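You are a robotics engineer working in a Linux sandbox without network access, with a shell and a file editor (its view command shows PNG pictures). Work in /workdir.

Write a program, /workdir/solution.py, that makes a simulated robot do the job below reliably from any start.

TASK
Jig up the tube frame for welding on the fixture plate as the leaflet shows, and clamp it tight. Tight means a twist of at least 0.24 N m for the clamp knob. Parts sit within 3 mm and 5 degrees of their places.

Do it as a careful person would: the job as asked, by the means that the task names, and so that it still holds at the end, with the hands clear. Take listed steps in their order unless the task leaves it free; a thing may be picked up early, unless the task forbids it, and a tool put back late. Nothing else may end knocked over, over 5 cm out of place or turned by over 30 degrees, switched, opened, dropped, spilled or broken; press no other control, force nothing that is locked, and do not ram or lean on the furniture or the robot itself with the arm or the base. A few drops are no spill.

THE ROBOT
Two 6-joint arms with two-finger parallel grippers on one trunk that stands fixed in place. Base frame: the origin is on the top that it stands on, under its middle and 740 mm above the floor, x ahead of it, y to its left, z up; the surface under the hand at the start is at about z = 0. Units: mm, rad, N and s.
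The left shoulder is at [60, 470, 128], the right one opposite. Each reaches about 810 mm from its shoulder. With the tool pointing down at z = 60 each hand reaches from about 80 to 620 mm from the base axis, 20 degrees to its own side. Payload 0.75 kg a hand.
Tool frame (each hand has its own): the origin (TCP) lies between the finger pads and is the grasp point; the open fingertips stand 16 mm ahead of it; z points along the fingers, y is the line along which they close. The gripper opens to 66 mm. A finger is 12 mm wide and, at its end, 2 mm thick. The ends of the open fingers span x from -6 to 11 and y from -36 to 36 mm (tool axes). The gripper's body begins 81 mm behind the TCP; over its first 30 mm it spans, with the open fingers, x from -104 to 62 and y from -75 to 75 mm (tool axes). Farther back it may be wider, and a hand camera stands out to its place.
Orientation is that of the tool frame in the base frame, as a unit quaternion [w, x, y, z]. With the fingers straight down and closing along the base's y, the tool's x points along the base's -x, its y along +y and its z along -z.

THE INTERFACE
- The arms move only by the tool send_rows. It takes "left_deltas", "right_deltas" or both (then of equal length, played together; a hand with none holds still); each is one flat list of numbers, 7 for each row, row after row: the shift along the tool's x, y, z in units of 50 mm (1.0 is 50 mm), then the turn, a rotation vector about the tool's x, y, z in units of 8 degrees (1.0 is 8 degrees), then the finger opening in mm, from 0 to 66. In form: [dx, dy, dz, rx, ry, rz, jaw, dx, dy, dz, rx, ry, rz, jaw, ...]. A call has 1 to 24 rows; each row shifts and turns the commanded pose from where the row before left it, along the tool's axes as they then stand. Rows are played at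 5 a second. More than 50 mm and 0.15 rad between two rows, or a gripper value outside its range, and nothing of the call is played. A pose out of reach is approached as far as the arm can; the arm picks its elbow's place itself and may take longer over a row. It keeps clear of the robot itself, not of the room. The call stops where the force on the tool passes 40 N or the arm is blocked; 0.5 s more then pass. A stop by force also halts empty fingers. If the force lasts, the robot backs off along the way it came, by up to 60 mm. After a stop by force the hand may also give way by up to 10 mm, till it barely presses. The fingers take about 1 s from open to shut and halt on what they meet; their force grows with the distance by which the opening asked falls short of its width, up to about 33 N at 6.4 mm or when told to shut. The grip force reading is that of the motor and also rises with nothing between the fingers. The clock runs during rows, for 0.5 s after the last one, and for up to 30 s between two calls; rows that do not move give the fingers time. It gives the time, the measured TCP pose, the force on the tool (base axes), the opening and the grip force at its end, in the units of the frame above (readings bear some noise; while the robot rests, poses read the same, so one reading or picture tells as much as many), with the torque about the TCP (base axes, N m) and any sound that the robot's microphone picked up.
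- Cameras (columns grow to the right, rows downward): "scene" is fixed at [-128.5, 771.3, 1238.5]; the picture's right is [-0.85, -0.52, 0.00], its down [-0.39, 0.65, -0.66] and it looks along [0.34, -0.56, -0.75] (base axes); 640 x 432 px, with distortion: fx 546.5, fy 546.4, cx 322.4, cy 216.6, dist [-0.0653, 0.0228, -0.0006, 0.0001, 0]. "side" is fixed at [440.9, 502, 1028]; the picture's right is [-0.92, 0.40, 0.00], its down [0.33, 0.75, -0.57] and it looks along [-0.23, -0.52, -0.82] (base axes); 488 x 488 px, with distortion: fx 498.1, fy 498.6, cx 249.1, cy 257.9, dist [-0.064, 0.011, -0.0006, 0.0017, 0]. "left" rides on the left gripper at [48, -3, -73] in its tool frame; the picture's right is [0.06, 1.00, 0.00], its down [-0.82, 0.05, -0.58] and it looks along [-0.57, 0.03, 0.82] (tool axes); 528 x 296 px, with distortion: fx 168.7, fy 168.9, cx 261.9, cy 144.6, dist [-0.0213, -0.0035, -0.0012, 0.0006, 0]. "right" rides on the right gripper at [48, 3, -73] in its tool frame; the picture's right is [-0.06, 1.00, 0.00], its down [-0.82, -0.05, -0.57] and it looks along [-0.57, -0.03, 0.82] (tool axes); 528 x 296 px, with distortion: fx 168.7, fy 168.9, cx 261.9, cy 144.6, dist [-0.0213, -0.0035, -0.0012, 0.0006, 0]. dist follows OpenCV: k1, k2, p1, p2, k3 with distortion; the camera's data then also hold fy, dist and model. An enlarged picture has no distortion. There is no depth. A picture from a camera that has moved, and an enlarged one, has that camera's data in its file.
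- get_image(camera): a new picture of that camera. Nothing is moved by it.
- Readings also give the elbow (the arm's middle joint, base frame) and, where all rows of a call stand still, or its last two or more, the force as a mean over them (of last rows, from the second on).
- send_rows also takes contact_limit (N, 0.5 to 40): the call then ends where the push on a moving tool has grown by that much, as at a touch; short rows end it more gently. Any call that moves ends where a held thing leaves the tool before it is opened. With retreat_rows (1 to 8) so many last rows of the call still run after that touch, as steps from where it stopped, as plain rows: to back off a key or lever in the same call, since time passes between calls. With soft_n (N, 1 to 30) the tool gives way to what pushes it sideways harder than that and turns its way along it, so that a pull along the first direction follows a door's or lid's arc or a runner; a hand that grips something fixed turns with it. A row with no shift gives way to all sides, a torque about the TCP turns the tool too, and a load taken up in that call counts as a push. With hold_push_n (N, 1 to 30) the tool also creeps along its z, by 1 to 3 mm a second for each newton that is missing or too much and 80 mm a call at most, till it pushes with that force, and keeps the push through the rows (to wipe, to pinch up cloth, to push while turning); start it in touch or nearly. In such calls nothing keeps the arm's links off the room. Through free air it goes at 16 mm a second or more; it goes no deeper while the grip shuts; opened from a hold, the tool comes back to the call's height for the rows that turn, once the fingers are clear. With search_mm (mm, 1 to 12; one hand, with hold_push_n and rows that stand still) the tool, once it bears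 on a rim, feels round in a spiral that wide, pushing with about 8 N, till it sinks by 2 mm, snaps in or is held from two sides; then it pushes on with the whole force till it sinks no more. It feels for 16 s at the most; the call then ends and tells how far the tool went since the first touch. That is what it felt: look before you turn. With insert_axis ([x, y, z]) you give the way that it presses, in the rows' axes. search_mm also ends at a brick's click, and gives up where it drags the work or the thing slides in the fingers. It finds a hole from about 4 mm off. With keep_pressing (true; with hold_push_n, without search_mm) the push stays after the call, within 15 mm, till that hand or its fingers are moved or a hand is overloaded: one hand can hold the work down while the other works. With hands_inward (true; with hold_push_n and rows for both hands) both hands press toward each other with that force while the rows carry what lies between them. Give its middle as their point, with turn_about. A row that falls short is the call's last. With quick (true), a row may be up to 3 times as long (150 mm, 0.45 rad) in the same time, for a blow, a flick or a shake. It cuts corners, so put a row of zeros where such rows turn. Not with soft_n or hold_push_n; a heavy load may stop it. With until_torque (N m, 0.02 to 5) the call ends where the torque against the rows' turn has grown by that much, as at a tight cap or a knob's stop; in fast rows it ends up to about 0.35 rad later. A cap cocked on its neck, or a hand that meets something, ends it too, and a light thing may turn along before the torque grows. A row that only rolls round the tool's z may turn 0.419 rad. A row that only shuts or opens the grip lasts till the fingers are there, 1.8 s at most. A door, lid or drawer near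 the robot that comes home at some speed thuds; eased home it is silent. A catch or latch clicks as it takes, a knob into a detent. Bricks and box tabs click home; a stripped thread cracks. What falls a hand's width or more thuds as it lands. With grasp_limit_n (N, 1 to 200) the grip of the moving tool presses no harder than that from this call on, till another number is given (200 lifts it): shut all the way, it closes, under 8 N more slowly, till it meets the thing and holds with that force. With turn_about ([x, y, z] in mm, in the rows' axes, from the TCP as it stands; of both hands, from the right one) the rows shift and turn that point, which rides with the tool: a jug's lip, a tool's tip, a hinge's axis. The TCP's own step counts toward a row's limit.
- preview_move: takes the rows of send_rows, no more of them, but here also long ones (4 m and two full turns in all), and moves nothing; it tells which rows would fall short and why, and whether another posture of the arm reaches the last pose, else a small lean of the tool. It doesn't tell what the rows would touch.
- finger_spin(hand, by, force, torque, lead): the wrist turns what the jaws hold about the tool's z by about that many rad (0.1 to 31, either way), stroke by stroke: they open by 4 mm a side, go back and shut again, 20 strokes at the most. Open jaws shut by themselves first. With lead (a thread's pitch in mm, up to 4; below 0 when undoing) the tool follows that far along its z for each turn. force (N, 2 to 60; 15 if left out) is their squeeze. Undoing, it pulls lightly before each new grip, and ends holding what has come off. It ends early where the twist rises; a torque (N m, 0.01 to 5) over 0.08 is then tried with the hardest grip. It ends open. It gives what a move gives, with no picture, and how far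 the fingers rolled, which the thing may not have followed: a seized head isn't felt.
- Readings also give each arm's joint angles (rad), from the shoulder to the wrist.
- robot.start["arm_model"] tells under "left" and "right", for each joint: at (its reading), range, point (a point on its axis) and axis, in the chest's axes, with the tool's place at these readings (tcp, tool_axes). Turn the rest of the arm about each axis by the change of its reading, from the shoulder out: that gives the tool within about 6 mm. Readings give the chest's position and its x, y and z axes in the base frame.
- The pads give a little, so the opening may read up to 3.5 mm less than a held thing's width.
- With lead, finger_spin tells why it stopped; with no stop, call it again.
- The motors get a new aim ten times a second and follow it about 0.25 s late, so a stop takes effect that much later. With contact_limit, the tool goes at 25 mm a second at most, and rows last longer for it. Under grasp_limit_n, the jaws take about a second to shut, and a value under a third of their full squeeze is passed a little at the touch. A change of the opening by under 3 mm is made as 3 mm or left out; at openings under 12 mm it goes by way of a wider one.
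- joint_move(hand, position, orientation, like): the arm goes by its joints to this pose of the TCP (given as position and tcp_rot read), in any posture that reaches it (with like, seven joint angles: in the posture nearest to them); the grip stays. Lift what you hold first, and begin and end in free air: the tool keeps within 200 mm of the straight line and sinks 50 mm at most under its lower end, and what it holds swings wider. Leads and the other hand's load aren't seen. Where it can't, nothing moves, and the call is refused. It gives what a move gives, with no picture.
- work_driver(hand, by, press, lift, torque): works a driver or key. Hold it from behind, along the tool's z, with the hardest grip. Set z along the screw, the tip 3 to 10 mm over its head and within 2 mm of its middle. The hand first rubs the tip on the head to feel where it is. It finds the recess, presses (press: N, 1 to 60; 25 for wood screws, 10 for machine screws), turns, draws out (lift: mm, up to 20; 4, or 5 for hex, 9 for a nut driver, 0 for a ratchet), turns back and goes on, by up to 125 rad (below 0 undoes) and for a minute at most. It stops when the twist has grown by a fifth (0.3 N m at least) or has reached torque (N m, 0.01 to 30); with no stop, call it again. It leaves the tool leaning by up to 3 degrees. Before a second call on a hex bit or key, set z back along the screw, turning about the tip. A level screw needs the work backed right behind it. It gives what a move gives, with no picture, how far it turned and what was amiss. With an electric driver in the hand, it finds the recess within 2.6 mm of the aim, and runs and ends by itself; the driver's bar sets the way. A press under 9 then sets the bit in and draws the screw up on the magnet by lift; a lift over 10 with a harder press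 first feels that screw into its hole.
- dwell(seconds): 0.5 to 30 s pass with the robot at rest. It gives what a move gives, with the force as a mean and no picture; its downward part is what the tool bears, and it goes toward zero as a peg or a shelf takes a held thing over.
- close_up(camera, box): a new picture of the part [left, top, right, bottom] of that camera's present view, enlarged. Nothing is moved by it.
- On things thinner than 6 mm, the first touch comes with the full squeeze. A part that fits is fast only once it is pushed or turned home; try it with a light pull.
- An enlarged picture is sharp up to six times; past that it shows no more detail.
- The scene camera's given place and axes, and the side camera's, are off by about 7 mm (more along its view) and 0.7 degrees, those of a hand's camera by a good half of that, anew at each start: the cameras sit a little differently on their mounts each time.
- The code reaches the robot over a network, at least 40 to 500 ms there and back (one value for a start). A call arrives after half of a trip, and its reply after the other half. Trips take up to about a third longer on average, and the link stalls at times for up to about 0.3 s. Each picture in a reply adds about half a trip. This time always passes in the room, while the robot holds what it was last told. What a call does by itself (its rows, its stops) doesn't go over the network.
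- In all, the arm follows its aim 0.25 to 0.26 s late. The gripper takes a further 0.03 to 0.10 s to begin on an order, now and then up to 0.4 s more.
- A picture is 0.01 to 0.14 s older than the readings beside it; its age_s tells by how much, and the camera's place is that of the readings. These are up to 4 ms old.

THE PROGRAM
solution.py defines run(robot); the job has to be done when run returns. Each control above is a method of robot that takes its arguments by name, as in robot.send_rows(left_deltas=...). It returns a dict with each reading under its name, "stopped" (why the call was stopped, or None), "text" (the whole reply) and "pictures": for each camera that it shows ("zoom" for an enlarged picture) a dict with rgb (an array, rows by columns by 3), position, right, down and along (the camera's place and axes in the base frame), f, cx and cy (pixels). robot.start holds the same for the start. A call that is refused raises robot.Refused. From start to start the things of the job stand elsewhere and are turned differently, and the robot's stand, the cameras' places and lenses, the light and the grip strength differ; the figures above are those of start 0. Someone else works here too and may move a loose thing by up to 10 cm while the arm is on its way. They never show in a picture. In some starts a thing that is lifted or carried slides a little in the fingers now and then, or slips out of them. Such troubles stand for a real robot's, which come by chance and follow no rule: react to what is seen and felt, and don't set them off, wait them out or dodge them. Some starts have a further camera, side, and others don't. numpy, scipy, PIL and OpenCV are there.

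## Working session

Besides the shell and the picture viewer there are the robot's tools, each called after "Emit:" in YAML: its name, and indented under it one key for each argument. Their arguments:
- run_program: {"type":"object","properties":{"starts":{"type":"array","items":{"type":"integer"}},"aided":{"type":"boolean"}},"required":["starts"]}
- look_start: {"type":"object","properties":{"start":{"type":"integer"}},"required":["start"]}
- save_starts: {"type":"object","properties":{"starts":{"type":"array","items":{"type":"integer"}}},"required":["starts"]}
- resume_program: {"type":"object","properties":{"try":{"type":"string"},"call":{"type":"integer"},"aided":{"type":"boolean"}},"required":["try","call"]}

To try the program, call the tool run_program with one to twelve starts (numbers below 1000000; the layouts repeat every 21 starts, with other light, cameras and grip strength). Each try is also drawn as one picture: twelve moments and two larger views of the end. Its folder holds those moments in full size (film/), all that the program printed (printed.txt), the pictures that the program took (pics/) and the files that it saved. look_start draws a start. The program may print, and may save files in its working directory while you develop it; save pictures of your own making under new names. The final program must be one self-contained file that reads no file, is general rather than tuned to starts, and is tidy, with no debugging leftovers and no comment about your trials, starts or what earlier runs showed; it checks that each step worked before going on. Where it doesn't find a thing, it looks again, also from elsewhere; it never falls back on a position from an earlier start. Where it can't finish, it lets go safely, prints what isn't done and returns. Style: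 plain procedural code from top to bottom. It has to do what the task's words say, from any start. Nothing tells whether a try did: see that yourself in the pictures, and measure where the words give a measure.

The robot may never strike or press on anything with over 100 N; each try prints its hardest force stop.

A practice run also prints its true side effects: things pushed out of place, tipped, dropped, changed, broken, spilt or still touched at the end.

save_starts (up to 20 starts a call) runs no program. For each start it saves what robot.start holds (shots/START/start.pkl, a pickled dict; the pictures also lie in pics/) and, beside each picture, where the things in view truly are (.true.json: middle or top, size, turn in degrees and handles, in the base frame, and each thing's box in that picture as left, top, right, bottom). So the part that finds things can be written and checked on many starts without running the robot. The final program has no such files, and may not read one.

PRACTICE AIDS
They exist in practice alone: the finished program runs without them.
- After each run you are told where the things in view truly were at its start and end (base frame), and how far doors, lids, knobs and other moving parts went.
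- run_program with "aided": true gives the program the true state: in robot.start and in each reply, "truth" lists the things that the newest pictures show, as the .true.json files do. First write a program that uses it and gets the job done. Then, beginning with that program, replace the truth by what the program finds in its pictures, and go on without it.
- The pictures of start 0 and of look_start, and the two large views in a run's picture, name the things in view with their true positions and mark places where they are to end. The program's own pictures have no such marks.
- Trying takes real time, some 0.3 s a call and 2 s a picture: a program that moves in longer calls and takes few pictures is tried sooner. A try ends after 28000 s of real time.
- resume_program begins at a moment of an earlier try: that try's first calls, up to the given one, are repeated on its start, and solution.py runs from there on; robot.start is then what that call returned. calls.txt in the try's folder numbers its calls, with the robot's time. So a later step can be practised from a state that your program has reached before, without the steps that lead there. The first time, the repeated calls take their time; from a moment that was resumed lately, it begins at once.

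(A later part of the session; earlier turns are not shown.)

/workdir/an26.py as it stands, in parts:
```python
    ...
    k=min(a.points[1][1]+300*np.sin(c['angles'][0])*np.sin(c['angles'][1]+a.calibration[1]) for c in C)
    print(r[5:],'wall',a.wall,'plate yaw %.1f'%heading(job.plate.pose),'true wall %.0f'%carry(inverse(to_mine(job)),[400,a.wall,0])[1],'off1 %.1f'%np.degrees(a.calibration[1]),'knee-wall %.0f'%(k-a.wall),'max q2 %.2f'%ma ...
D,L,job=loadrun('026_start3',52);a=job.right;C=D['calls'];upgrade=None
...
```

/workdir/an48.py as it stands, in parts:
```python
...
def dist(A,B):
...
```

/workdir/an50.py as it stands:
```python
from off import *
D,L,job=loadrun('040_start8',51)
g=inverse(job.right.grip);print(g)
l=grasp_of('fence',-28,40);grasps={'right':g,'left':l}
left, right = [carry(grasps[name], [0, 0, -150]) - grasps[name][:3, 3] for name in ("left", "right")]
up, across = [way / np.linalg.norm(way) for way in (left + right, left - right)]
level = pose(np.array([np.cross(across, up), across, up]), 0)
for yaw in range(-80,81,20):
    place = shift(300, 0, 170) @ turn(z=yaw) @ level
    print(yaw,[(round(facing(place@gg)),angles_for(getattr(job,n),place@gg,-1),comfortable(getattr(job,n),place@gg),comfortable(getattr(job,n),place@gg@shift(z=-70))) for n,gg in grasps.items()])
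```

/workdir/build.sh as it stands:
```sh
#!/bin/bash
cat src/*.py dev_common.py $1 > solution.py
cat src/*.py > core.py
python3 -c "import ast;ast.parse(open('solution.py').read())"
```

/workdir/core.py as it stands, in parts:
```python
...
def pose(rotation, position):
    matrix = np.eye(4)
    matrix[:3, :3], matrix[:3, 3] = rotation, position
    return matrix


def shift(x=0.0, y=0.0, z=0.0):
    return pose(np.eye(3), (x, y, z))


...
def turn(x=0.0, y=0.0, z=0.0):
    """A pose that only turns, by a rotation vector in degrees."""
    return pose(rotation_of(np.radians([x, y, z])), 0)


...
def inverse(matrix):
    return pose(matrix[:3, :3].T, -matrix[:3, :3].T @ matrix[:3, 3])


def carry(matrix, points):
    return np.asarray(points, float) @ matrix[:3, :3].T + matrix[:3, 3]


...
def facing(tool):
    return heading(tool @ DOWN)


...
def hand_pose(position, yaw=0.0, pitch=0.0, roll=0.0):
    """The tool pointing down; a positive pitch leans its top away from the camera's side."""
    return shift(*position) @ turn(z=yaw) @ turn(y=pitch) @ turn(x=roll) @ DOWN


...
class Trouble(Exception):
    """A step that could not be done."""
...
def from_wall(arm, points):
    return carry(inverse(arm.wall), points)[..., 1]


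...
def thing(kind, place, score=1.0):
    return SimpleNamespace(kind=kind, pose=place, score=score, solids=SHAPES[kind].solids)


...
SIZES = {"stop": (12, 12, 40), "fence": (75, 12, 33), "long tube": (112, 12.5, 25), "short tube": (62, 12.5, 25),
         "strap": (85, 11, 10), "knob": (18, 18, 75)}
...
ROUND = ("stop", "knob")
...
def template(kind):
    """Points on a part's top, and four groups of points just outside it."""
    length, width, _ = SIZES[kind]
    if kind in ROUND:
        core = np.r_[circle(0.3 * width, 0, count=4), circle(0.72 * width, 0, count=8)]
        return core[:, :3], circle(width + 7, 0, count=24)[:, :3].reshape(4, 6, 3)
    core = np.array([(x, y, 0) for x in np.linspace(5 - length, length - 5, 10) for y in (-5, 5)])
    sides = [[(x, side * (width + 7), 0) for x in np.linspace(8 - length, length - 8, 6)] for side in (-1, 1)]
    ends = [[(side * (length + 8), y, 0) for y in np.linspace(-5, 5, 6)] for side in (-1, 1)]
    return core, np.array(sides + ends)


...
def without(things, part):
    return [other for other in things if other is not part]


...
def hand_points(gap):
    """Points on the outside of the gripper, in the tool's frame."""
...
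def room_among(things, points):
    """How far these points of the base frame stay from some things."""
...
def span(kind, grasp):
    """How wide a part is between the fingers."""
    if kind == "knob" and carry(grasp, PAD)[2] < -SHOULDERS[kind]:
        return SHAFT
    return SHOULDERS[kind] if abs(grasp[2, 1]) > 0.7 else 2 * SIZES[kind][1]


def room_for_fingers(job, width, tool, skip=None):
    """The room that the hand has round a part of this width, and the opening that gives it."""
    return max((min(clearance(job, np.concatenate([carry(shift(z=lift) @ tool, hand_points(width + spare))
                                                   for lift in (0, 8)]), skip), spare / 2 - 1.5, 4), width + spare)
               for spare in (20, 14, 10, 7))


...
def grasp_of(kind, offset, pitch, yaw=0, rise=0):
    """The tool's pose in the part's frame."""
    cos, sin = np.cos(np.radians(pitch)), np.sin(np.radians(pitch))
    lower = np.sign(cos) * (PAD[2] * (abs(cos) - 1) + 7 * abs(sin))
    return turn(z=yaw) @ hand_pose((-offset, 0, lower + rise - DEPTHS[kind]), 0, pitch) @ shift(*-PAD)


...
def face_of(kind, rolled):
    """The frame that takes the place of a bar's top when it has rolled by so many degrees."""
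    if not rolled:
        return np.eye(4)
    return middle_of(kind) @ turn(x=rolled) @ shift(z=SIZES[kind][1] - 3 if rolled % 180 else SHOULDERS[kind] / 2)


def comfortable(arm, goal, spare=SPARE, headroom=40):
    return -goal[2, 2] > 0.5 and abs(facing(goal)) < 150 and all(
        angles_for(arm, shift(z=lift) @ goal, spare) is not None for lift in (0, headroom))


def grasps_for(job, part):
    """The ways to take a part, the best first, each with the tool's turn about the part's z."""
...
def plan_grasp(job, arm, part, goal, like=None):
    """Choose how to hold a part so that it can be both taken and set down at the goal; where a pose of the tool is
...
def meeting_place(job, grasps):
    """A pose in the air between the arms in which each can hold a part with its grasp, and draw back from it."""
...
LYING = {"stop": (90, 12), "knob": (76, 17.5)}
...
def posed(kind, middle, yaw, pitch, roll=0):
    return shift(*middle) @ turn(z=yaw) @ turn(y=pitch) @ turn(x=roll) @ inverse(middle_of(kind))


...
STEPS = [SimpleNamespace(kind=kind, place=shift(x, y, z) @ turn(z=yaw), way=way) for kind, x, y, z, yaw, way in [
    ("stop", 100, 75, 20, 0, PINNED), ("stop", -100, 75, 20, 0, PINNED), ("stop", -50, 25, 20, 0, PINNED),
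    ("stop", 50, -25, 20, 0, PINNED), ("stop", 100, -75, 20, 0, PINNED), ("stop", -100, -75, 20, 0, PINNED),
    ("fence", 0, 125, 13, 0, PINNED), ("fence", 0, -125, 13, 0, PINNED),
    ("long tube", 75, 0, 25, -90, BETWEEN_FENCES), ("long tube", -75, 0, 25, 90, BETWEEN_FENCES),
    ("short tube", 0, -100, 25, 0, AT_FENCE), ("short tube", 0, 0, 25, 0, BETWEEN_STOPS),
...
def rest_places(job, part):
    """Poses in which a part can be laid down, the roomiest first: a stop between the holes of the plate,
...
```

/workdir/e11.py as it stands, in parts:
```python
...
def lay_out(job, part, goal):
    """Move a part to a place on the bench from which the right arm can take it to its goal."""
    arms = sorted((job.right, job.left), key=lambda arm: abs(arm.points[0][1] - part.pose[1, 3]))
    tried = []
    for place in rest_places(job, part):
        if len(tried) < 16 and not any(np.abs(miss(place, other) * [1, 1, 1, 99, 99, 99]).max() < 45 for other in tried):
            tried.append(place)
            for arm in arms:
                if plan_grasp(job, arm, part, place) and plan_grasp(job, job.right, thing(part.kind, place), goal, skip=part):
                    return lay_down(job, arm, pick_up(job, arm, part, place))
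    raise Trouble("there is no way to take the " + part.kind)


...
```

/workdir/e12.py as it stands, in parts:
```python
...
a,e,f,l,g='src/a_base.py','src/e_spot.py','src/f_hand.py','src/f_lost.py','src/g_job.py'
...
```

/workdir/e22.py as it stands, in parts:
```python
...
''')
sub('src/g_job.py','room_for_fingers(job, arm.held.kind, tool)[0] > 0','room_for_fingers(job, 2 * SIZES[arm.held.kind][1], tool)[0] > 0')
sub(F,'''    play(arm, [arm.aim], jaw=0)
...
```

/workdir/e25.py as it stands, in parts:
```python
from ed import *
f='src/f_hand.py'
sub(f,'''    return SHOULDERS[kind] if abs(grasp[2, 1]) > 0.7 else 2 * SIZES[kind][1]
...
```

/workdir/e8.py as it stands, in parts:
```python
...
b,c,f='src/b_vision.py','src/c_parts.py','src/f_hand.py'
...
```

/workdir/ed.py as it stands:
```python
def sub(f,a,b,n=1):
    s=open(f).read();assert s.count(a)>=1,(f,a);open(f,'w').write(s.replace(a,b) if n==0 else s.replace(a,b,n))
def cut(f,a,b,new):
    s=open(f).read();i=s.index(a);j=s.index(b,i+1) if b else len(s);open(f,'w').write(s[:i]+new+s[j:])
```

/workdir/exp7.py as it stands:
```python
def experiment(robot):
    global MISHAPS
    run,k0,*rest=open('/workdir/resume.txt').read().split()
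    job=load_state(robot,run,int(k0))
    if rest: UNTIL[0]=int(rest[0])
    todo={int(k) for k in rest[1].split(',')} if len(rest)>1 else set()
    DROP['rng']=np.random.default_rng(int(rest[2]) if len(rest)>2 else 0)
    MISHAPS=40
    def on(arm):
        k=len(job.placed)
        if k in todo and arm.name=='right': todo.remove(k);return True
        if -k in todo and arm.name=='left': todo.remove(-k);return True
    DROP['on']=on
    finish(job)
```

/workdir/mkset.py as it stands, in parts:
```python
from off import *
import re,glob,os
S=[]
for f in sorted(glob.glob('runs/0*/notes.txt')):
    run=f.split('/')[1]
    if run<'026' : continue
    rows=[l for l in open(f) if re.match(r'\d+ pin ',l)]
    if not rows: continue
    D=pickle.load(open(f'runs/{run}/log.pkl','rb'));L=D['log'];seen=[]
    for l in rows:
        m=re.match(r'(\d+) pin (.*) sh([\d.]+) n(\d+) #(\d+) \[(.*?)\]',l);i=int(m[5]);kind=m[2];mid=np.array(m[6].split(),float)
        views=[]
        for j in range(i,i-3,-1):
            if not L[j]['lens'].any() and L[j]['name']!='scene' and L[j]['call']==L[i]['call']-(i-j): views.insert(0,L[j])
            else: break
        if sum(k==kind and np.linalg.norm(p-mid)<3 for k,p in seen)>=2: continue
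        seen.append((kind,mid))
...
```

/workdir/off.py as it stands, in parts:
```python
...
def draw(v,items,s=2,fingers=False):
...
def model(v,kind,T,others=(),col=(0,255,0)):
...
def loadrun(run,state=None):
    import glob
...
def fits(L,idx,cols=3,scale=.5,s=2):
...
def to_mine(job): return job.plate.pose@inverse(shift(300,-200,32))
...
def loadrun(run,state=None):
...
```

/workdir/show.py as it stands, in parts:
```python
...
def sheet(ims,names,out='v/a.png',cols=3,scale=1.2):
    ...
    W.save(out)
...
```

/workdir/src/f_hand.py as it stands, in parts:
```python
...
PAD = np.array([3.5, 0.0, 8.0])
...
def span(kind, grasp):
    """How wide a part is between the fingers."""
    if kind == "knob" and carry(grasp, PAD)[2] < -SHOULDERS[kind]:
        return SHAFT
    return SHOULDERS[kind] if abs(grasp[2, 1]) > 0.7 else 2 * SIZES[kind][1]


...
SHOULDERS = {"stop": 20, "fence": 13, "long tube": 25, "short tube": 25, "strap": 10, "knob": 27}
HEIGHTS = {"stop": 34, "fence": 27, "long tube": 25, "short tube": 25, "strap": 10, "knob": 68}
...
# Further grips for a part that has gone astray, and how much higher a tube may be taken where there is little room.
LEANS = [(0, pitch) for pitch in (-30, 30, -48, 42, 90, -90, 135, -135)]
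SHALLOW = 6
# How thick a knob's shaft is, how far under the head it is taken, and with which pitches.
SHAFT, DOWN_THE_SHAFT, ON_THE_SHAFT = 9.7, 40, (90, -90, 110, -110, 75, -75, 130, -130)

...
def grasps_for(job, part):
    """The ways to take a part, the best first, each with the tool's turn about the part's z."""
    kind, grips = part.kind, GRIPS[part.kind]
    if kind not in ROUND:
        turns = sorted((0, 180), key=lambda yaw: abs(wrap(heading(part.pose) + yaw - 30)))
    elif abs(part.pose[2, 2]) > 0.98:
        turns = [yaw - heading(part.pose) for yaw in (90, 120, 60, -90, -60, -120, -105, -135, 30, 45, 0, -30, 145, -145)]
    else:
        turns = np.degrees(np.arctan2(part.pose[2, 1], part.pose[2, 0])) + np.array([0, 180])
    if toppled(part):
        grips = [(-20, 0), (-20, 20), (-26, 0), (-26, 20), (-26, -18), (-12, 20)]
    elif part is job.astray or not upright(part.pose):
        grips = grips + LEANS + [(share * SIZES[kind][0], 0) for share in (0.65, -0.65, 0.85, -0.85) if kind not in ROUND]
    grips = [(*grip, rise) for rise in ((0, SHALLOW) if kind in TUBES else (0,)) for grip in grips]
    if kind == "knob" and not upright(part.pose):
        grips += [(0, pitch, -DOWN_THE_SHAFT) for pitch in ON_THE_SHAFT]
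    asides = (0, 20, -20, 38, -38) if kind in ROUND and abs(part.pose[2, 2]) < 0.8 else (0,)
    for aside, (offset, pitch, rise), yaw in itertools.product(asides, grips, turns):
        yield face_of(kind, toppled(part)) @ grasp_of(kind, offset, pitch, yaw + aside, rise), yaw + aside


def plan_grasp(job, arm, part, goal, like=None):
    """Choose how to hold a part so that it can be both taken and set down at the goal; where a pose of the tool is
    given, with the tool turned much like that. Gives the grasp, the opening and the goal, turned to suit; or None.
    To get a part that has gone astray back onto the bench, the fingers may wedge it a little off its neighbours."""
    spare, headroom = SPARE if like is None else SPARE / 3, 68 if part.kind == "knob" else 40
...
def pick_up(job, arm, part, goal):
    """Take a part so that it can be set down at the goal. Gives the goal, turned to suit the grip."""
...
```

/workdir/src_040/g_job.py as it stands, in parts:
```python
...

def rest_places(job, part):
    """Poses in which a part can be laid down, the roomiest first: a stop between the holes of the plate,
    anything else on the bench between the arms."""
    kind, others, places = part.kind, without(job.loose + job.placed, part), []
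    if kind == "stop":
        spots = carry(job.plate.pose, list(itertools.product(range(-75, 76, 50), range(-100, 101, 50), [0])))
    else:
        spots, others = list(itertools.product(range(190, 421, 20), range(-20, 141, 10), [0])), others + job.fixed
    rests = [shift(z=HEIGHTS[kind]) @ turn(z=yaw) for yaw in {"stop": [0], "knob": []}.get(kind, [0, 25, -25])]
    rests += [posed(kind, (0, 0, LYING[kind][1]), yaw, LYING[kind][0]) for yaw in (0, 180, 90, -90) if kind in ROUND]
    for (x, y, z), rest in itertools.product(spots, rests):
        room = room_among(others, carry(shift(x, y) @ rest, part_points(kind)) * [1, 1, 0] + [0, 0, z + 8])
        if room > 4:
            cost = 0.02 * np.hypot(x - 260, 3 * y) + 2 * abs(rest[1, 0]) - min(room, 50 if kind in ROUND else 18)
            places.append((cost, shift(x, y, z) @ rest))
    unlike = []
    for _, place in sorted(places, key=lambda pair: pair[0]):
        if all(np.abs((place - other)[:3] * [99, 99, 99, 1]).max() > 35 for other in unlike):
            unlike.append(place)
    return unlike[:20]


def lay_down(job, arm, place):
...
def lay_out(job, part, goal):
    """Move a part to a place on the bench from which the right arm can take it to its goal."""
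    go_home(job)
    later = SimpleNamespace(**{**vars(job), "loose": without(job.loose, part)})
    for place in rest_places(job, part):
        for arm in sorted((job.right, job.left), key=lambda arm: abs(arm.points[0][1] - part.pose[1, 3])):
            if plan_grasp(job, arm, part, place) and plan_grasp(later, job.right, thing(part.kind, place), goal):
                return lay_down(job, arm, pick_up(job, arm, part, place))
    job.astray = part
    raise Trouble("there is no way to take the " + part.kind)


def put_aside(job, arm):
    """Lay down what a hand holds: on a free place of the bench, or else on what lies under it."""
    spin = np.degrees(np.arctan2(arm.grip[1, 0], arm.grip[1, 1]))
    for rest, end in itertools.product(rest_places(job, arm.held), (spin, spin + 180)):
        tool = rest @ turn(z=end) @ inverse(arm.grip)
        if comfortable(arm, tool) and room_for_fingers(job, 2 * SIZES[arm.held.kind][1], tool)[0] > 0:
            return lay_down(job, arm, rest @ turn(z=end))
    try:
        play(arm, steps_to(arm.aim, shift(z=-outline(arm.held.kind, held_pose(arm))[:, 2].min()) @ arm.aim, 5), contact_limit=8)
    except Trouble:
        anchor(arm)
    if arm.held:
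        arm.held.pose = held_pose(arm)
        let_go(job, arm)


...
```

Emit:
resume_program:
  try: "037_start19"
  call: 483

```text
start 19: the program ran to its end; ended at 904 s after 61 calls; force stops 0; side effects: none; picture: runs/042_start19/film.png
truly, at the start (base frame, mm): round stop middle [377.0, -400.0, 23.0], turned -87.0 degrees; round stop middle [379.0, -457.0, 23.0], turned -87.0 degrees; round stop middle [382.0, -514.0, 23.0], turned -87.0 degrees; round stop middle [432.0, -398.0, 23.0], turned -87.0 degrees; round stop middle [434.0, -455.0, 23.0], turned -87.0 degrees; round stop middle [437.0, -512.0, 23.0], turned -87.0 degrees; fence bar middle [257.0, -406.0, 20.0], turned -87.0 degrees; fence bar middle [260.0, -463.0, 20.0], turned -87.0 degrees; long tube middle [295.0, -5.0, 13.0], turned 0.0 degrees; long tube middle [270.0, 49.0, 13.0], turned 6.0 degrees; short tube middle [232.0, 111.0, 13.0], turned -8.0 degrees; short tube middle [454.0, 138.0, 13.0], turned 27.0 degrees; short tube middle [342.0, 213.0, 13.0], turned 4.0 degrees; clamp strap middle [456.0, -24.0, 5.0], turned -87.0 degrees; clamp strap middle [474.0, -214.0, 5.0], turned -90.0 degrees; clamp knob middle [217.0, -528.0, 41.0], turned -87.0 degrees
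truly, at the end (base frame, mm): round stop middle [200.0, -125.0, 35.0], turned -88.0 degrees; round stop middle [250.0, -175.0, 35.0], turned -88.0 degrees; round stop middle [200.0, -275.0, 35.0], turned -88.0 degrees; round stop middle [400.0, -125.0, 35.0], turned -88.0 degrees; round stop middle [350.0, -225.0, 35.0], turned -88.0 degrees; round stop middle [400.0, -275.0, 35.0], turned -88.0 degrees; fence bar middle [300.0, -75.0, 32.0], turned -90.0 degrees; fence bar middle [300.0, -325.0, 32.0], turned -90.0 degrees; long tube middle [376.0, -199.0, 45.0], turned 90.0 degrees; long tube middle [225.0, -200.0, 45.0], turned 90.0 degrees; short tube middle [301.0, -301.0, 45.0], turned 0.0 degrees; short tube middle [301.0, -199.0, 45.0], turned 0.0 degrees; short tube middle [302.0, -99.0, 45.0], turned 0.0 degrees; clamp strap middle [300.0, -124.0, 62.0], turned 0.0 degrees; clamp strap middle [300.0, -274.0, 62.0], turned 180.0 degrees; clamp knob middle [227.0, -536.0, 72.0], turned -91.0 degrees
stuck 0 there is no way to take the knob
```

```bash
cd /workdir; grep -E "DROPPED|FAIL|pin |grasp|TROUBLE" runs/042_start19/notes.txt | cut -c1-150 | head -70
```

```text
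5 grasp knob [0.4 0.9 -1.2 -0.2 0.0 0.1] 34.7 pitch 35 yaw -120
6 DROPPED knob [201.5 -533.4 173.7] 0
7 FAIL knob dropped call 502
10 pin knob sh0.59 n217 #6 [222.6 -552.7 93.6] [23.8 7.3 51.3] 120.1
11 FAIL knob there is no way to take the knob call 513
14 pin knob sh0.70 n291 #10 [222.2 -552.5 94.7] [-19.2 17.4 50.8] 4.5
15 FAIL knob there is no way to take the knob call 523
18 pin knob sh0.62 n258 #14 [222.4 -552.6 94.4] [-18.9 17.4 50.9] 5.0
19 FAIL knob there is no way to take the knob call 533
22 pin knob sh0.69 n286 #18 [222.0 -552.5 94.8] [-24.7 -7.8 50.8] -60.7
23 FAIL knob there is no way to take the knob call 543
```

```bash
cd /workdir && cat > t3.py <<'EOF'
from off import *
import core
core.DEBUG=lambda *a:None
core.clear_of_body=lambda arm,goal,spare:True
def options(job,part):
    n=[]
    for g,yaw in grasps_for(job,part):
        tool=part.pose@g
        if comfortable(job.right,tool):
            r,o=room_for_fingers(job,span(part.kind,g),tool,part)
            n.append('%s%d/%d/%.0f'%('S' if span(part.kind,g)<10 else 'H',np.degrees(np.arccos(-g[2,2])),facing(tool),r))
    return n
D,L,job=loadrun(sys.argv[1],int(sys.argv[2]));part=job.astray
print(job.right.wall[:2,3],part.pose,options(job,part))
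t=time.time();print(plan_grasp(job,job.right,part,job.plate.pose@STEPS[15].place) is not None,[plan_grasp(job,job.right,part,p) is not None for p in rest_places(job,part)[:6]],time.time()-t)
i=int(sys.argv[3]);T=L[i].fits[0][1];sheet([draw(L[k],[model(L[k],part.kind,T)]) for k in (i-2,i-1,i)],['a']*3,cols=3,scale=.42)
EOF
python3 t3.py 042_start19 52 10
```

```text
[ 400.   -605.25] [[   0.94    0.03    0.34  224.4 ]
 [   0.07    0.95   -0.3  -554.47]
 [  -0.34    0.31    0.89  100.51]
 [   0.      0.      0.      1.  ]] ['H35/-41/-33', 'H42/-41/-23', 'H48/-41/-15', 'H48/-41/-15', 'H42/138/-10']
False [False, False, False, False, False, False] 1.0433096885681152
```

View /workdir/v/a.png

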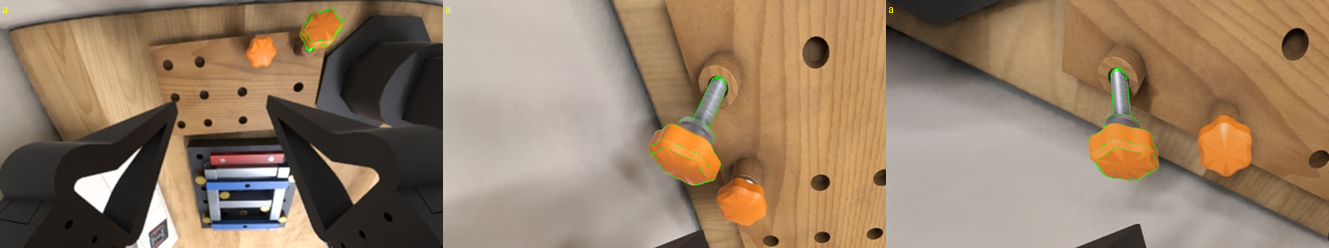

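```bash
cd /workdir && python3 - <<'EOF'
from ed import *
f='src/f_hand.py'
sub(f,'asides = (0, 20, -20, 38, -38) if kind in ROUND and abs(part.pose[2, 2]) < 0.8 else (0,)','asides = (0, 18, -18, 36, -36, 54, -54, 72, -72, 90) if kind in ROUND and abs(part.pose[2, 2]) <= 0.98 else (0,)')
sub(f,'(-30, 30, -48, 42, 90, -90, 135, -135)','(-30, 30, -48, 42, 90, -90, 135, -135, 65, -65, 112, -112)')
EOF
./build.sh exp14.py; python3 t3.py 042_start19 52 10
```

```text
[ 400.   -605.25] [[   0.94    0.03    0.34  224.4 ]
 [   0.07    0.95   -0.3  -554.47]
 [  -0.34    0.31    0.89  100.51]
 [   0.      0.      0.      1.  ]] ['H35/-41/-33', 'H42/-41/-23', 'H48/-41/-15', 'H48/-41/-15', 'H42/138/-10', 'H35/-55/-34', 'H42/-54/-21', 'H48/-53/-9', 'H25/-57/-52', 'H25/122/-5', 'H29/-56/-43', 'H29/123/0', 'H48/-53/-9', 'H42/125/4', 'H35/-70/-32', 'H42/-68/-17', 'H48/-66/-2', 'H25/-73/-53', 'H25/107/-3', 'H29/-71/-43', 'H29/108/3', 'H48/-66/-2', 'H42/111/4', 'H65/119/4', 'H65/-60/4', 'H35/-84/-28', 'H42/-81/-11', 'H48/-79/4', 'H25/-88/-49', 'H25/91/-1', 'H29/-86/-39', 'H29/93/4', 'H48/-79/4', 'H42/98/4', 'H65/110/4', 'H65/-69/4', 'H35/-128/-33', 'H42/-122/-24', 'H42/57/-12', 'H35/-99/-33', 'H42/-95/-17', 'H48/-91/-3', 'H25/-103/-53', 'H25/76/-4', 'H29/-101/-43', 'H29/78/3', 'H48/-91/-3', 'H42/84/4', 'H65/101/4', 'H65/-78/4', 'H35/-113/-34', 'H42/-108/-21', 'H48/-104/-10', 'H25/-119/-51', 'H25/61/-7', 'H29/-116/-43', 'H29/63/-2', 'H48/-104/-10', 'H42/71/4']
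True [True, True, True, True, False, True] 4.153739929199219
```

```bash
cd /workdir && grep STATE runs/042_start19/notes.txt | head -2; echo "042_start19 50 16" > resume.txt; ./build.sh exp7.py
```

```text
7 STATE 50 call 502
11 STATE 51 call 513
```

Emit:
resume_program:
  try: "042_start19"
  call: 502

```text
start 19: the program ran to its end; ended at 923 s after 89 calls; force stops 0; side effects: none; picture: runs/043_start19/film.png
truly, at the start (base frame, mm): round stop middle [377.0, -400.0, 23.0], turned -87.0 degrees; round stop middle [379.0, -457.0, 23.0], turned -87.0 degrees; round stop middle [382.0, -514.0, 23.0], turned -87.0 degrees; round stop middle [432.0, -398.0, 23.0], turned -87.0 degrees; round stop middle [434.0, -455.0, 23.0], turned -87.0 degrees; round stop middle [437.0, -512.0, 23.0], turned -87.0 degrees; fence bar middle [257.0, -406.0, 20.0], turned -87.0 degrees; fence bar middle [260.0, -463.0, 20.0], turned -87.0 degrees; long tube middle [295.0, -5.0, 13.0], turned 0.0 degrees; long tube middle [270.0, 49.0, 13.0], turned 6.0 degrees; short tube middle [232.0, 111.0, 13.0], turned -8.0 degrees; short tube middle [454.0, 138.0, 13.0], turned 27.0 degrees; short tube middle [342.0, 213.0, 13.0], turned 4.0 degrees; clamp strap middle [456.0, -24.0, 5.0], turned -87.0 degrees; clamp strap middle [474.0, -214.0, 5.0], turned -90.0 degrees; clamp knob middle [217.0, -528.0, 41.0], turned -87.0 degrees
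truly, at the end (base frame, mm): round stop middle [200.0, -125.0, 35.0], turned -88.0 degrees; round stop middle [250.0, -175.0, 35.0], turned -88.0 degrees; round stop middle [200.0, -275.0, 35.0], turned -88.0 degrees; round stop middle [400.0, -125.0, 35.0], turned -88.0 degrees; round stop middle [350.0, -225.0, 35.0], turned -88.0 degrees; round stop middle [400.0, -275.0, 35.0], turned -88.0 degrees; fence bar middle [300.0, -75.0, 32.0], turned -90.0 degrees; fence bar middle [300.0, -325.0, 32.0], turned -90.0 degrees; long tube middle [376.0, -199.0, 45.0], turned 90.0 degrees; long tube middle [225.0, -200.0, 45.0], turned 90.0 degrees; short tube middle [301.0, -301.0, 45.0], turned 0.0 degrees; short tube middle [301.0, -199.0, 45.0], turned 0.0 degrees; short tube middle [302.0, -99.0, 45.0], turned 0.0 degrees; clamp strap middle [300.0, -124.0, 62.0], turned 0.0 degrees; clamp strap middle [300.0, -274.0, 62.0], turned 180.0 degrees; clamp knob middle [300.0, -125.0, 60.0], turned -114.0 degrees
until
```

```bash
cd /workdir; grep -v -E "twist|trim" runs/043_start19/notes.txt | cut -c1-130 | head -50
```

```text
0 STATE 15 call 504
4 pin knob sh0.59 n335 #3 [222.6 -552.3 93.8] [-19.1 16.9 51.0] 4.5
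5 examine knob sh0.71 n82 #5
9 grasp knob [-0.1 0.5 0.6 0.1 0.1 -0.0] 34.7 pitch 42 yaw 126
9 grip knob sh0.76 n74 #6 [0.1 0.6 0.2 -0.0 0.0 0.1] / 0.76 0.76
12 bring knob [0.9 -0.6 0.1 0.9 -0.6 0.1] 3.2
12 grip knob sh0.86 n84 #8 [-0.3 0.3 0.0 0.0 -0.1 -0.0] / 0.86 0.86
12 strap knob sh0.93 n42 #8 [0.1 0.1 -0.0 0.0 0.0 -0.0]
13 bring knob [-0.1 -0.3 -1.4 -0.1 -0.3 -1.4] 1.2
14 bring knob [-0.8 -0.4 -0.9 -0.8 -0.4 -0.9] 3.0
15 bring knob [-0.0 0.1 -0.4 -0.0 0.1 -0.4] 3.7
16 bring knob [-0.2 0.0 -0.7 -0.2 0.0 -0.7] 2.9
17 bring knob [-0.2 -0.6 -0.4 -0.2 -0.6 -0.4] 2.4
18 bring knob [0.3 -0.2 2.8 0.3 -0.2 2.8] 10.8
18 seated knob [0.2 0.0 0.3 -0.2 -0.1 0.3]
22 measure knob sh0.62 n69 #10 [0.4 -0.0 0.8 0.0 -0.1 0.6] [0.4 75.0 68.8]
26 measure knob sh0.73 n88 #11 [-0.9 -0.4 0.2 0.3 0.2 -0.1] [-0.4 74.6 68.2]
31 measure knob sh0.76 n89 #12 [-0.1 -0.3 -1.0 0.3 -0.1 43.0] [-0.5 74.3 67.2]
36 measure knob sh0.72 n82 #13 [0.0 0.3 -0.9 0.3 0.0 28.9] [-0.5 74.7 66.3]
41 measure knob sh0.79 n93 #14 [0.0 -0.3 -1.1 0.4 0.1 13.9] [-0.5 74.4 65.2]
46 measure knob sh0.72 n86 #15 [0.2 0.2 -1.0 0.3 0.1 0.4] [-0.3 74.6 64.2]
51 measure knob sh0.78 n90 #16 [-0.1 -0.0 -1.1 0.3 -0.0 46.1] [-0.4 74.6 63.1]
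```

```bash
cd /workdir; echo "037_start19 15 15 8 3 3" > resume.txt; ./build.sh exp14.py
```

```text
(no output)
```

Emit:
resume_program:
  try: "037_start19"
  call: 483

```text
start 19: the program ran to its end; ended at 1040 s after 118 calls; force stops 0; side effects: none; picture: runs/044_start19/film.png
truly, at the start (base frame, mm): round stop middle [377.0, -400.0, 23.0], turned -87.0 degrees; round stop middle [379.0, -457.0, 23.0], turned -87.0 degrees; round stop middle [382.0, -514.0, 23.0], turned -87.0 degrees; round stop middle [432.0, -398.0, 23.0], turned -87.0 degrees; round stop middle [434.0, -455.0, 23.0], turned -87.0 degrees; round stop middle [437.0, -512.0, 23.0], turned -87.0 degrees; fence bar middle [257.0, -406.0, 20.0], turned -87.0 degrees; fence bar middle [260.0, -463.0, 20.0], turned -87.0 degrees; long tube middle [295.0, -5.0, 13.0], turned 0.0 degrees; long tube middle [270.0, 49.0, 13.0], turned 6.0 degrees; short tube middle [232.0, 111.0, 13.0], turned -8.0 degrees; short tube middle [454.0, 138.0, 13.0], turned 27.0 degrees; short tube middle [342.0, 213.0, 13.0], turned 4.0 degrees; clamp strap middle [456.0, -24.0, 5.0], turned -87.0 degrees; clamp strap middle [474.0, -214.0, 5.0], turned -90.0 degrees; clamp knob middle [217.0, -528.0, 41.0], turned -87.0 degrees
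truly, at the end (base frame, mm): round stop middle [200.0, -125.0, 35.0], turned -88.0 degrees; round stop middle [250.0, -175.0, 35.0], turned -88.0 degrees; round stop middle [200.0, -275.0, 35.0], turned -88.0 degrees; round stop middle [400.0, -125.0, 35.0], turned -88.0 degrees; round stop middle [350.0, -225.0, 35.0], turned -88.0 degrees; round stop middle [400.0, -275.0, 35.0], turned -88.0 degrees; fence bar middle [300.0, -75.0, 32.0], turned -90.0 degrees; fence bar middle [300.0, -325.0, 32.0], turned -90.0 degrees; long tube middle [376.0, -199.0, 45.0], turned 90.0 degrees; long tube middle [225.0, -200.0, 45.0], turned 90.0 degrees; short tube middle [301.0, -301.0, 45.0], turned 0.0 degrees; short tube middle [301.0, -199.0, 45.0], turned 0.0 degrees; short tube middle [302.0, -99.0, 45.0], turned 0.0 degrees; clamp strap middle [300.0, -124.0, 62.0], turned 0.0 degrees; clamp strap middle [300.0, -274.0, 62.0], turned 180.0 degrees; clamp knob middle [278.0, -570.0, 34.0], turned -180.0 degrees
stuck 0 no knob was found
```

```bash
cd /workdir; grep -E "DROPPED|FAIL|pin |grasp|TROUBLE" runs/044_start19/notes.txt | grep -v "knob dropped" | cut -c1-130 | head -70
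```

```text
5 grasp knob [0.2 1.0 -1.2 -0.3 0.2 -0.2] 34.7 pitch 35 yaw -120
6 DROPPED knob [201.9 -532.4 173.2] 0
10 pin knob sh0.62 n243 #6 [263.7 -578.6 2.0] [0.1 -0.4 -57.0] 149.1
11 FAIL knob there is no way to take the knob call 513
14 pin knob sh0.29 n105 #10 [260.1 -564.7 11.6] [-54.9 -2.1 15.3] 131.5
28 FAIL knob no knob was found call 551
32 pin knob sh0.55 n205 #27 [263.5 -578.8 3.8] [0.4 -0.3 -57.0] 151.6
33 FAIL knob there is no way to take the knob call 562
36 pin knob sh0.29 n104 #31 [267.4 -568.0 6.3] [-32.5 44.0 -16.0] -166.7
50 FAIL knob no knob was found call 600
```

```bash
cd /workdir && python3 t3.py 044_start19 51 6; cp v/a.png v/b.png; python3 t3.py 044_start19 51 10 >/dev/null; python3 -c "
import cv2,numpy as np
cv2.imwrite('v/a.png',np.vstack([cv2.imread('v/b.png'),cv2.imread('v/a.png')]))"
```

```text
[ 400.   -605.25] [[  -0.86    0.51   -0.01  263.62]
 [   0.51    0.86   -0.01 -578.66]
 [   0.     -0.01   -1.     -4.54]
 [   0.      0.      0.      1.  ]] ['H135/-121/-6', 'H135/-136/-7', 'H135/-106/-7', 'H135/-96/-4', 'H135/28/-22', 'H135/58/-6', 'H135/88/-6', 'H135/73/-6', 'S130/-121/-5', 'S130/-136/-5', 'S130/-106/-5', 'S130/-96/-5', 'S130/28/-19', 'S130/58/-5', 'S130/88/-5', 'S130/73/-5']
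False [False, False, False, False, False, False] 2.382763147354126
```

View /workdir/v/a.png

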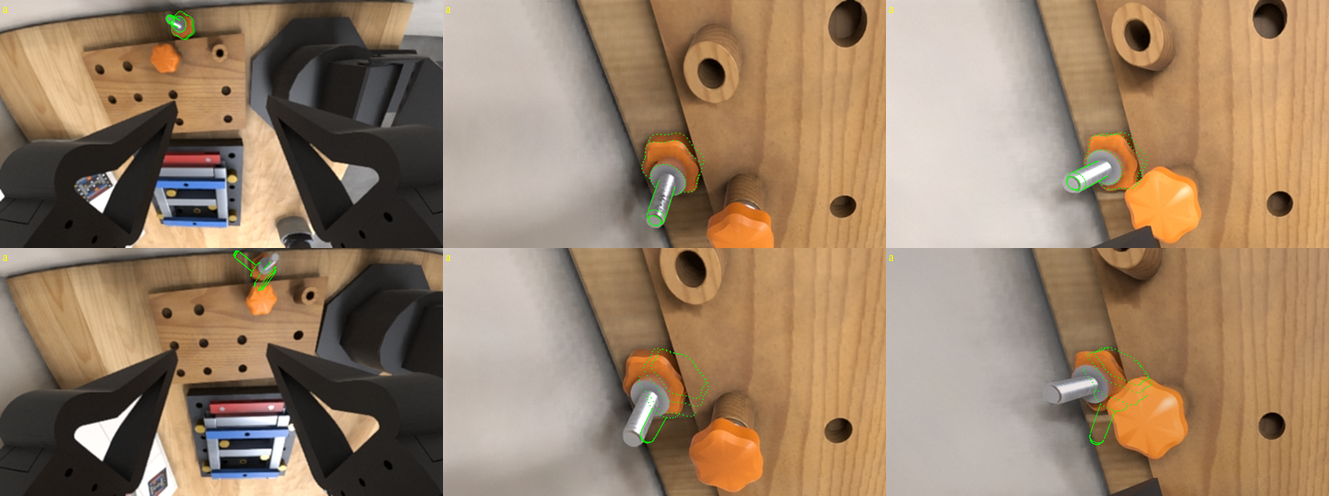

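```bash
cd /workdir && for f in runs/0[0-3]*/notes.txt; do if ! grep -q DROPPED $f; then grep -H -E "TROUBLE.*(slipped|left the tool)" $f | sed 's#runs/##; s#/notes.txt:# #' | cut -c1-120; fi; done | head -30
```

```text
018_start3 283 TROUBLE right the short tube slipped out of the fingers [282.0 -182.0 127.1] 0.0 rows 10 stopped in row 8
020_start1 257 TROUBLE right the short tube slipped out of the fingers [233.6 0.4 127.6] 0.0 rows 16 stopped in row 4 (r
026_start3 331 TROUBLE right the strap slipped out of the fingers [441.1 9.3 111.9] 0.0 rows 21 [-7.0 -8.0 -2.7] [1.2 -2
036_start10 64 TROUBLE right the stop slipped out of the fingers [374.0 -421.5 105.8] 0.0 rows 16 [1.6 -0.4 0.9] [-0.2 2
036_start10 76 TROUBLE right the stop slipped out of the fingers [362.1 -438.3 65.1] 0.0 rows 20 [-0.6 -0.2 -0.3] [1.0 -
036_start13 276 TROUBLE left the short tube slipped out of the fingers [274.8 99.5 81.5] 0.0 rows 11 [0.0 -1.1 0.5] [-0.
037_start17 143 TROUBLE right the fence slipped out of the fingers [270.0 -458.1 57.3] 0.0 rows 5 [0.4 -0.3 1.3] [0.4 1.
037_start18 167 TROUBLE right the long tube slipped out of the fingers [259.7 -8.8 131.9] 0.0 rows 20 [-5.7 -14.1 -3.4] 
```

```bash
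cd /workdir && cat > e27.py <<'EOF'
from ed import *
f='src/f_hand.py'
sub(f,'(90, -90, 110, -110, 75, -75, 130, -130)','(90, -90, 110, -110, 75, -75, 130, -130, 148, -148, 163, -163)')
sub(f,'''    return SHOULDERS[kind] if abs(grasp[2, 1]) > 0.7 else 2 * SIZES[kind][1]
''','''    if abs(grasp[2, 1]) > 0.7:
        return (HEIGHTS if kind == "stop" else SHOULDERS)[kind]
    return 2 * SIZES[kind][1]
''')
sub(f,'''rise), yaw + aside

''','''rise), yaw + aside
    if kind == "stop" and abs(part.pose[2, 2]) < 0.5:
        for rise, aside, yaw, side in itertools.product((2, 7), asides, turns, (90, -90)):
            by_its_ends = shift(z=-HEIGHTS[kind] / 2) @ turn(z=yaw + aside) @ turn(y=90) @ hand_pose((0, 0, rise), side)
            yield by_its_ends @ shift(*-PAD), yaw + aside

''')
f='src/g_job.py'
sub(f,'''def rest_places(job, part):
    """Poses in which a part can be laid down, the roomiest first: a stop between the holes of the plate,
    anything else on the bench between the arms."""''','''def rest_places(job, part, steep=False):
    """Poses in which a part can be laid down, the roomiest first: a stop between the holes of the plate, anything
    else on the bench between the arms. A round part that is let go steep, head down, tips onto its side."""''')
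sub(f,'''    rests += [posed(kind, (0, 0, LYING[kind][1]), yaw, LYING[kind][0]) for yaw in (0, 180, 90, -90) if kind in ROUND]
''','''    if kind in ROUND:
        tilt, height = (115, LYING[kind][1] + 2) if steep else LYING[kind]
        rests = rests * (not steep) + [posed(kind, (0, 0, height), yaw, tilt) for yaw in (0, 180, 90, -90)]
''')
cut(f,'    for place in rest_places(job, part):\n        for arm in sorted','    job.astray = part\n    raise Trouble("there is no way','''    arms = sorted((job.right, job.left), key=lambda arm: abs(arm.points[0][1] - part.pose[1, 3]))
    for steep in (False, True) if part.pose[2, 2] < -0.5 else (False,):
        for place, arm in itertools.product(rest_places(job, part, steep), arms):
            if plan_grasp(job, arm, part, place) and (steep or plan_grasp(later, job.right, thing(part.kind, place), goal)):
                return lay_down(job, arm, pick_up(job, arm, part, place))
''')
sub(f,'room_for_fingers(job, 2 * SIZES[arm.held.kind][1], tool)','room_for_fingers(job, span(arm.held.kind, inverse(arm.grip)), tool)')
EOF
python3 e27.py; ./build.sh exp7.py; sed -i 's/\[plan_grasp(job,job.right,part,p) is not None for p in rest_places(job,part)\[:6\]\]/[int(plan_grasp(job,job.right,part,p) is not None) for st in (0,1) for p in rest_places(job,part,st)[:6]]/' t3.py; python3 t3.py 044_start19 51 6; cat > t4.py <<'EOF'
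exec(open('t3.py').read().split('D,L,job')[0])
for s in (7,11,12):
    D,L,job=loadrun('039_start%d'%s,60);M=to_mine(job)
    for t in D['more']['truth']:
        if t['name']=='round stop' and t['centre'][2]<20: print(s,t['centre'],t['yaw'],t['tilt'],t['size'] if 'size' in t else '', t['foot_top_z'])
EOF
python3 t4.py
```

```text
[ 400.   -605.25] [[  -0.86    0.51   -0.01  263.62]
 [   0.51    0.86   -0.01 -578.66]
 [   0.     -0.01   -1.     -4.54]
 [   0.      0.      0.      1.  ]] ['H135/-121/-6', 'H135/-136/-7', 'H135/-106/-7', 'H135/-96/-4', 'H135/28/-22', 'H135/58/-6', 'H135/88/-6', 'H135/73/-6', 'S130/-121/-5', 'S130/-136/-5', 'S130/-106/-5', 'S130/-96/-5', 'S130/28/-19', 'S130/58/-5', 'S130/88/-5', 'S130/73/-5', 'S148/-121/-23', 'S148/-136/-22', 'S148/-106/-22', 'S148/-96/-19', 'S148/28/-30', 'S148/58/-4', 'S148/88/-4', 'S148/73/-4', 'S163/-121/-54', 'S163/-136/-47', 'S163/-106/-57', 'S163/-96/-55', 'S163/58/-13', 'S163/88/-11', 'S163/73/-13', 'S162/118/-13']
False [0, 0, 0, 0, 0, 0, 0, 0, 0, 0, 0, 0] 8.044027328491211
7 [363.0, -363.0, 12.0] -88.0 90 [24.0, 24.0, 34.0] [-2.0, 26.0]
11 [400.0, -366.0, 16.0] -69.0 48 [24.0, 24.0, 34.0] [-5.0, 37.0]
```

```bash
cd /workdir && cat > t4.py <<'EOF'
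exec(open('t3.py').read().split('D,L,job')[0])
D,L,job=loadrun('044_start19',51);part=job.astray
print([(getattr(o,'kind','rack'),o.pose[:3,3].round()) for o in job.loose+job.fixed])
for g,yaw in grasps_for(job,part):
    tool=part.pose@g
    if comfortable(job.right,tool) and span('knob',g)<10:
        P=carry(tool,hand_points(17));w=from_wall(job.right,P)
        print(round(np.degrees(np.arccos(-g[2,2]))),round(facing(tool)),tool[:3,2].round(1),'wall %.0f'%(w.min()-6),hand_points(17)[w.argmin()],[round(room_among([o],P)) for o in without(job.loose,part)+job.fixed])
EOF
python3 t4.py
```

```text
[('knob', array([ 282., -534.,   75.])), ('knob', array([ 264., -579.,   -5.])), ('plate', array([ 293., -209.,   32.])), ('rack', array([0., 0., 0.])), ('sleeve', array([ 282., -534.,   75.])), ('sleeve', array([ 210., -536.,   75.]))]
130 -122 [-0.4 -0.7 -0.6] wall 5 [-2.  10.5 16. ] [-5, 113, 19, 7, 34]
130 -137 [-0.6 -0.5 -0.6] wall 2 [-20.  75. -81.] [-5, 110, 19, 7, 39]
130 -107 [-0.2 -0.7 -0.6] wall 6 [-2.  10.5 16. ] [-5, 114, 19, 7, 27]
130 -96 [-0.1 -0.8 -0.6] wall 8 [-2.  10.5 16. ] [-5, 113, 21, 7, 21]
130 28 [-0.7 -0.4 -0.6] wall -19 [ 20. -75. -81.] [-5, 108, 13, 3, 43]
130 58 [-0.4 -0.7 -0.6] wall 4 [ 11.  -10.5  16. ] [-6, 45, 13, 5, 34]
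130 89 [-0.  -0.8 -0.6] wall 7 [ 11.  -10.5  16. ] [-5, 32, 13, 5, 17]
130 73 [-0.2 -0.7 -0.6] wall 5 [ 11.  -10.5  16. ] [-5, 32, 13, 5, 27]
148 -122 [-0.3 -0.5 -0.8] wall -23 [-104.   22.  -95.] [-5, 128, 19, 13, 34]
148 -137 [-0.4 -0.4 -0.8] wall -22 [-104.   22.  -95.] [-5, 123, 19, 11, 35]
148 -107 [-0.2 -0.5 -0.8] wall -22 [-104.   22.  -95.] [-3, 123, 19, 14, 28]
148 -97 [-0.1 -0.5 -0.8] wall -19 [-104.   22.  -95.] [-5, 122, 19, 12, 22]
148 28 [-0.5 -0.3 -0.8] wall -30 [ 20. -75. -81.] [-4, 115, 20, 11, 39]
148 58 [-0.3 -0.5 -0.8] wall 4 [ 11.  -10.5  16. ] [-4, 83, 20, 12, 34]
148 88 [-0.  -0.5 -0.8] wall 8 [ 11.  -10.5  16. ] [-4, 73, 20, 11, 21]
148 73 [-0.2 -0.5 -0.8] wall 5 [ 11.  -10.5  16. ] [-4, 73, 20, 13, 28]
163 -122 [-0.2 -0.3 -1. ] wall -54 [-104.   22.  -95.] [3, 143, 19, 16, 34]
163 -137 [-0.2 -0.2 -1. ] wall -47 [-104.   22.  -95.] [2, 136, 19, 16, 34]
163 -107 [-0.1 -0.3 -1. ] wall -57 [-104.   22.  -95.] [3, 137, 19, 17, 30]
163 -97 [-0.  -0.3 -1. ] wall -55 [-104.   22.  -95.] [3, 136, 19, 16, 26]
163 58 [-0.2 -0.3 -1. ] wall -13 [ 62. -12. -81.] [1, 94, 20, 16, 33]
163 88 [-0.  -0.3 -1. ] wall -11 [ 62. -12. -81.] [1, 86, 20, 16, 24]
163 73 [-0.1 -0.3 -1. ] wall -13 [ 62. -12. -81.] [2, 85, 20, 16, 29]
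163 118 [ 0.1 -0.3 -1. ] wall -13 [ 62.  12. -81.] [-4, 92, 20, 13, 26]
```

```bash
cd /workdir && cat an48.py; python3 an50.py
```

```text
from off import *
import core
D,L,job=loadrun('037_start17',6)
kind='fence'
def dense(gap):
    P=hand_points(gap);n=len(P)//2;f=P[:n-11];b=P[n-11:n]
    return [f,f*[1,-1,1],np.r_[b,b*[1,-1,1]]]
def dist(A,B):
    out=[]
    for a,ga,b,gb in ((A,48,B,24),(B,48,A,24)):
        S=[SimpleNamespace(pose=b,solids=[solid_of(p) for p in dense(gb)])]
        rng=np.random.default_rng(0);pts=[]
        for p in dense(ga):
            h=ConvexHull(p);t=p[h.simplices];pts.append((rng.dirichlet((.5,.5,.5),(len(t),60))[...,None]*t[:,None]).sum(2).reshape(-1,3))
        out.append(room_among(S,carry(a,np.concatenate(pts))))
    return min(out)
for rolled in (90,270,180):
    row=[]
    for (o,p),yaw in itertools.product([(-20, 0), (-20, 20), (-26, 0), (-26, 20), (-26, -18), (-12, 20)],(0,180)):
        g=face_of(kind,rolled)@grasp_of(kind,o,p,yaw)
        if carry(g,PAD)[0]>0: g=turn(z=180)@g
        back=rolled==180
        l=face_of(kind,90*back)@grasp_of(kind,-28,15 if back else 40);r=grasp_of(kind,-20,26,180)
        try: m=meeting_place(job,{'right':g,'left':l});s='%.0f'%dist(g,l)
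        except Trouble: s='X'
        row.append('%d,%d,%d:%s'%(o,p,yaw,s))
    print(rolled,' '.join(row))
    m=meeting_place(job,{'right':r,'left':l});print(' second',dist(r,l),angles_for(job.right,m@r),angles_for(job.left,m@l))
[[  1.    -0.     0.   -30.02]
 [  0.     0.    -1.    12.93]
 [  0.     1.     0.    -6.9 ]
 [  0.     0.     0.     1.  ]]
-80 [(-111, array([ 1.39,  0.29,  1.59, -0.8 ,  1.09,  3.92]), False, False), (100, array([0.81, 0.97, 0.33, 0.8 , 2.19, 2.88]), False, False)]
-60 [(-91, array([ 1.3 ,  0.16,  1.79, -0.77,  0.74,  3.62]), False, False), (120, array([0.78, 0.59, 1.04, 0.76, 1.73, 2.88]), False, False)]
-40 [(-71, array([ 1.15,  0.08,  1.89, -0.43,  0.43,  2.99]), False, False), (140, array([0.79, 0.37, 1.39, 0.8 , 1.38, 3.03]), False, False)]
-20 [(-51, array([0.99, 0.1 , 1.87, 0.45, 0.42, 1.82]), True, True), (160, array([0.85, 0.21, 1.64, 0.8 , 1.04, 3.27]), np.False_, np.False_)]
0 [(-31, array([0.86, 0.2 , 1.74, 0.82, 0.71, 1.17]), True, True), (180, array([0.96, 0.1 , 1.79, 0.67, 0.71, 3.66]), np.False_, np.False_)]
20 [(-11, array([0.79, 0.35, 1.5 , 0.87, 1.05, 0.88]), True, True), (-160, array([ 1.11,  0.06,  1.83,  0.15,  0.49, -1.82]), np.False_, np.False_)]
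40 [(9, array([0.77, 0.56, 1.17, 0.84, 1.4 , 0.72]), True, True), (-140, array([ 1.26,  0.12,  1.76, -0.52,  0.6 , -0.89]), True, False)]
60 [(29, array([0.79, 0.84, 0.66, 0.82, 1.79, 0.65]), False, False), (-120, array([ 1.36,  0.24,  1.59, -0.75,  0.91, -0.41]), False, False)]
80 [(49, None, False, False), (-100, array([ 1.4 ,  0.42,  1.32, -0.79,  1.24, -0.17]), False, False)]
```

```bash
cd /workdir && cat > t4.py <<'EOF'
exec(open('an48.py').read().split('for rolled')[0])
for rolled in (90,270):
  for (o,p) in ((-20,0),(20,0)):
    g=face_of(kind,rolled)@grasp_of(kind,o,p,0)
    if carry(g,PAD)[0]>0: g=turn(z=180)@g
    row=[]
    for lg in ((-28,40,0),(-28,20,0),(28,-40,180),(28,-20,180),(28,-55,180),(40,-40,180)):
        l=grasp_of(kind,*lg)
        try: m=meeting_place(job,{'right':g,'left':l});s='ok(%d,%d)'%(facing(m@g),facing(m@l))
        except Trouble: s='X'
        row.append('%s %.0f'%(s,dist(g,l)))
    print(rolled,o,p,'|'.join(row))
for lg in ((-28,40,0),(28,-40,180),(28,-20,180)):
    l=grasp_of(kind,*lg);row=[]
    for rg in ((-20,26,180),(-20,15,180),(20,-26,0),(20,-40,0),(-20,40,180)):
        r=grasp_of(kind,*rg)
        try: m=meeting_place(job,{'right':r,'left':l});s='ok(%d,%d)'%(facing(m@r),facing(m@l))
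        except Trouble: s='X'
        row.append('%s %.0f'%(s,dist(r,l)))
    print(lg,'|'.join(row))
EOF
python3 t4.py
```

```text
90 -20 0 ok(9,-140) 23|ok(25,-140) 24|ok(-30,0) 24|ok(-14,0) 22|ok(-45,0) 24|ok(-30,0) 36
90 20 0 ok(30,0) 21|ok(14,0) 22|ok(70,-140) 23|ok(54,-140) 20|ok(85,-140) 23|ok(70,-140) 34
270 -20 0 ok(-129,19) 23|ok(-124,40) 24|ok(-109,-140) 24|ok(-124,-140) 22|ok(-94,-140) 24|ok(-109,-140) 36
270 20 0 X 21|X 21|ok(149,0) 23|ok(145,-20) 20|ok(134,0) 23|ok(149,0) 34
(-28, 40, 0) ok(-90,90) 23|ok(-90,90) 18|ok(90,90) 24|ok(90,90) 24|ok(-90,90) 24
(28, -40, 180) ok(-90,-90) 26|ok(-90,-90) 21|ok(90,-90) -14|ok(90,-90) 12|ok(-90,-90) 24
(28, -20, 180) ok(-90,-90) 5|ok(-90,-90) 1|ok(90,-90) -21|ok(90,-90) -23|ok(-90,-90) 16
```

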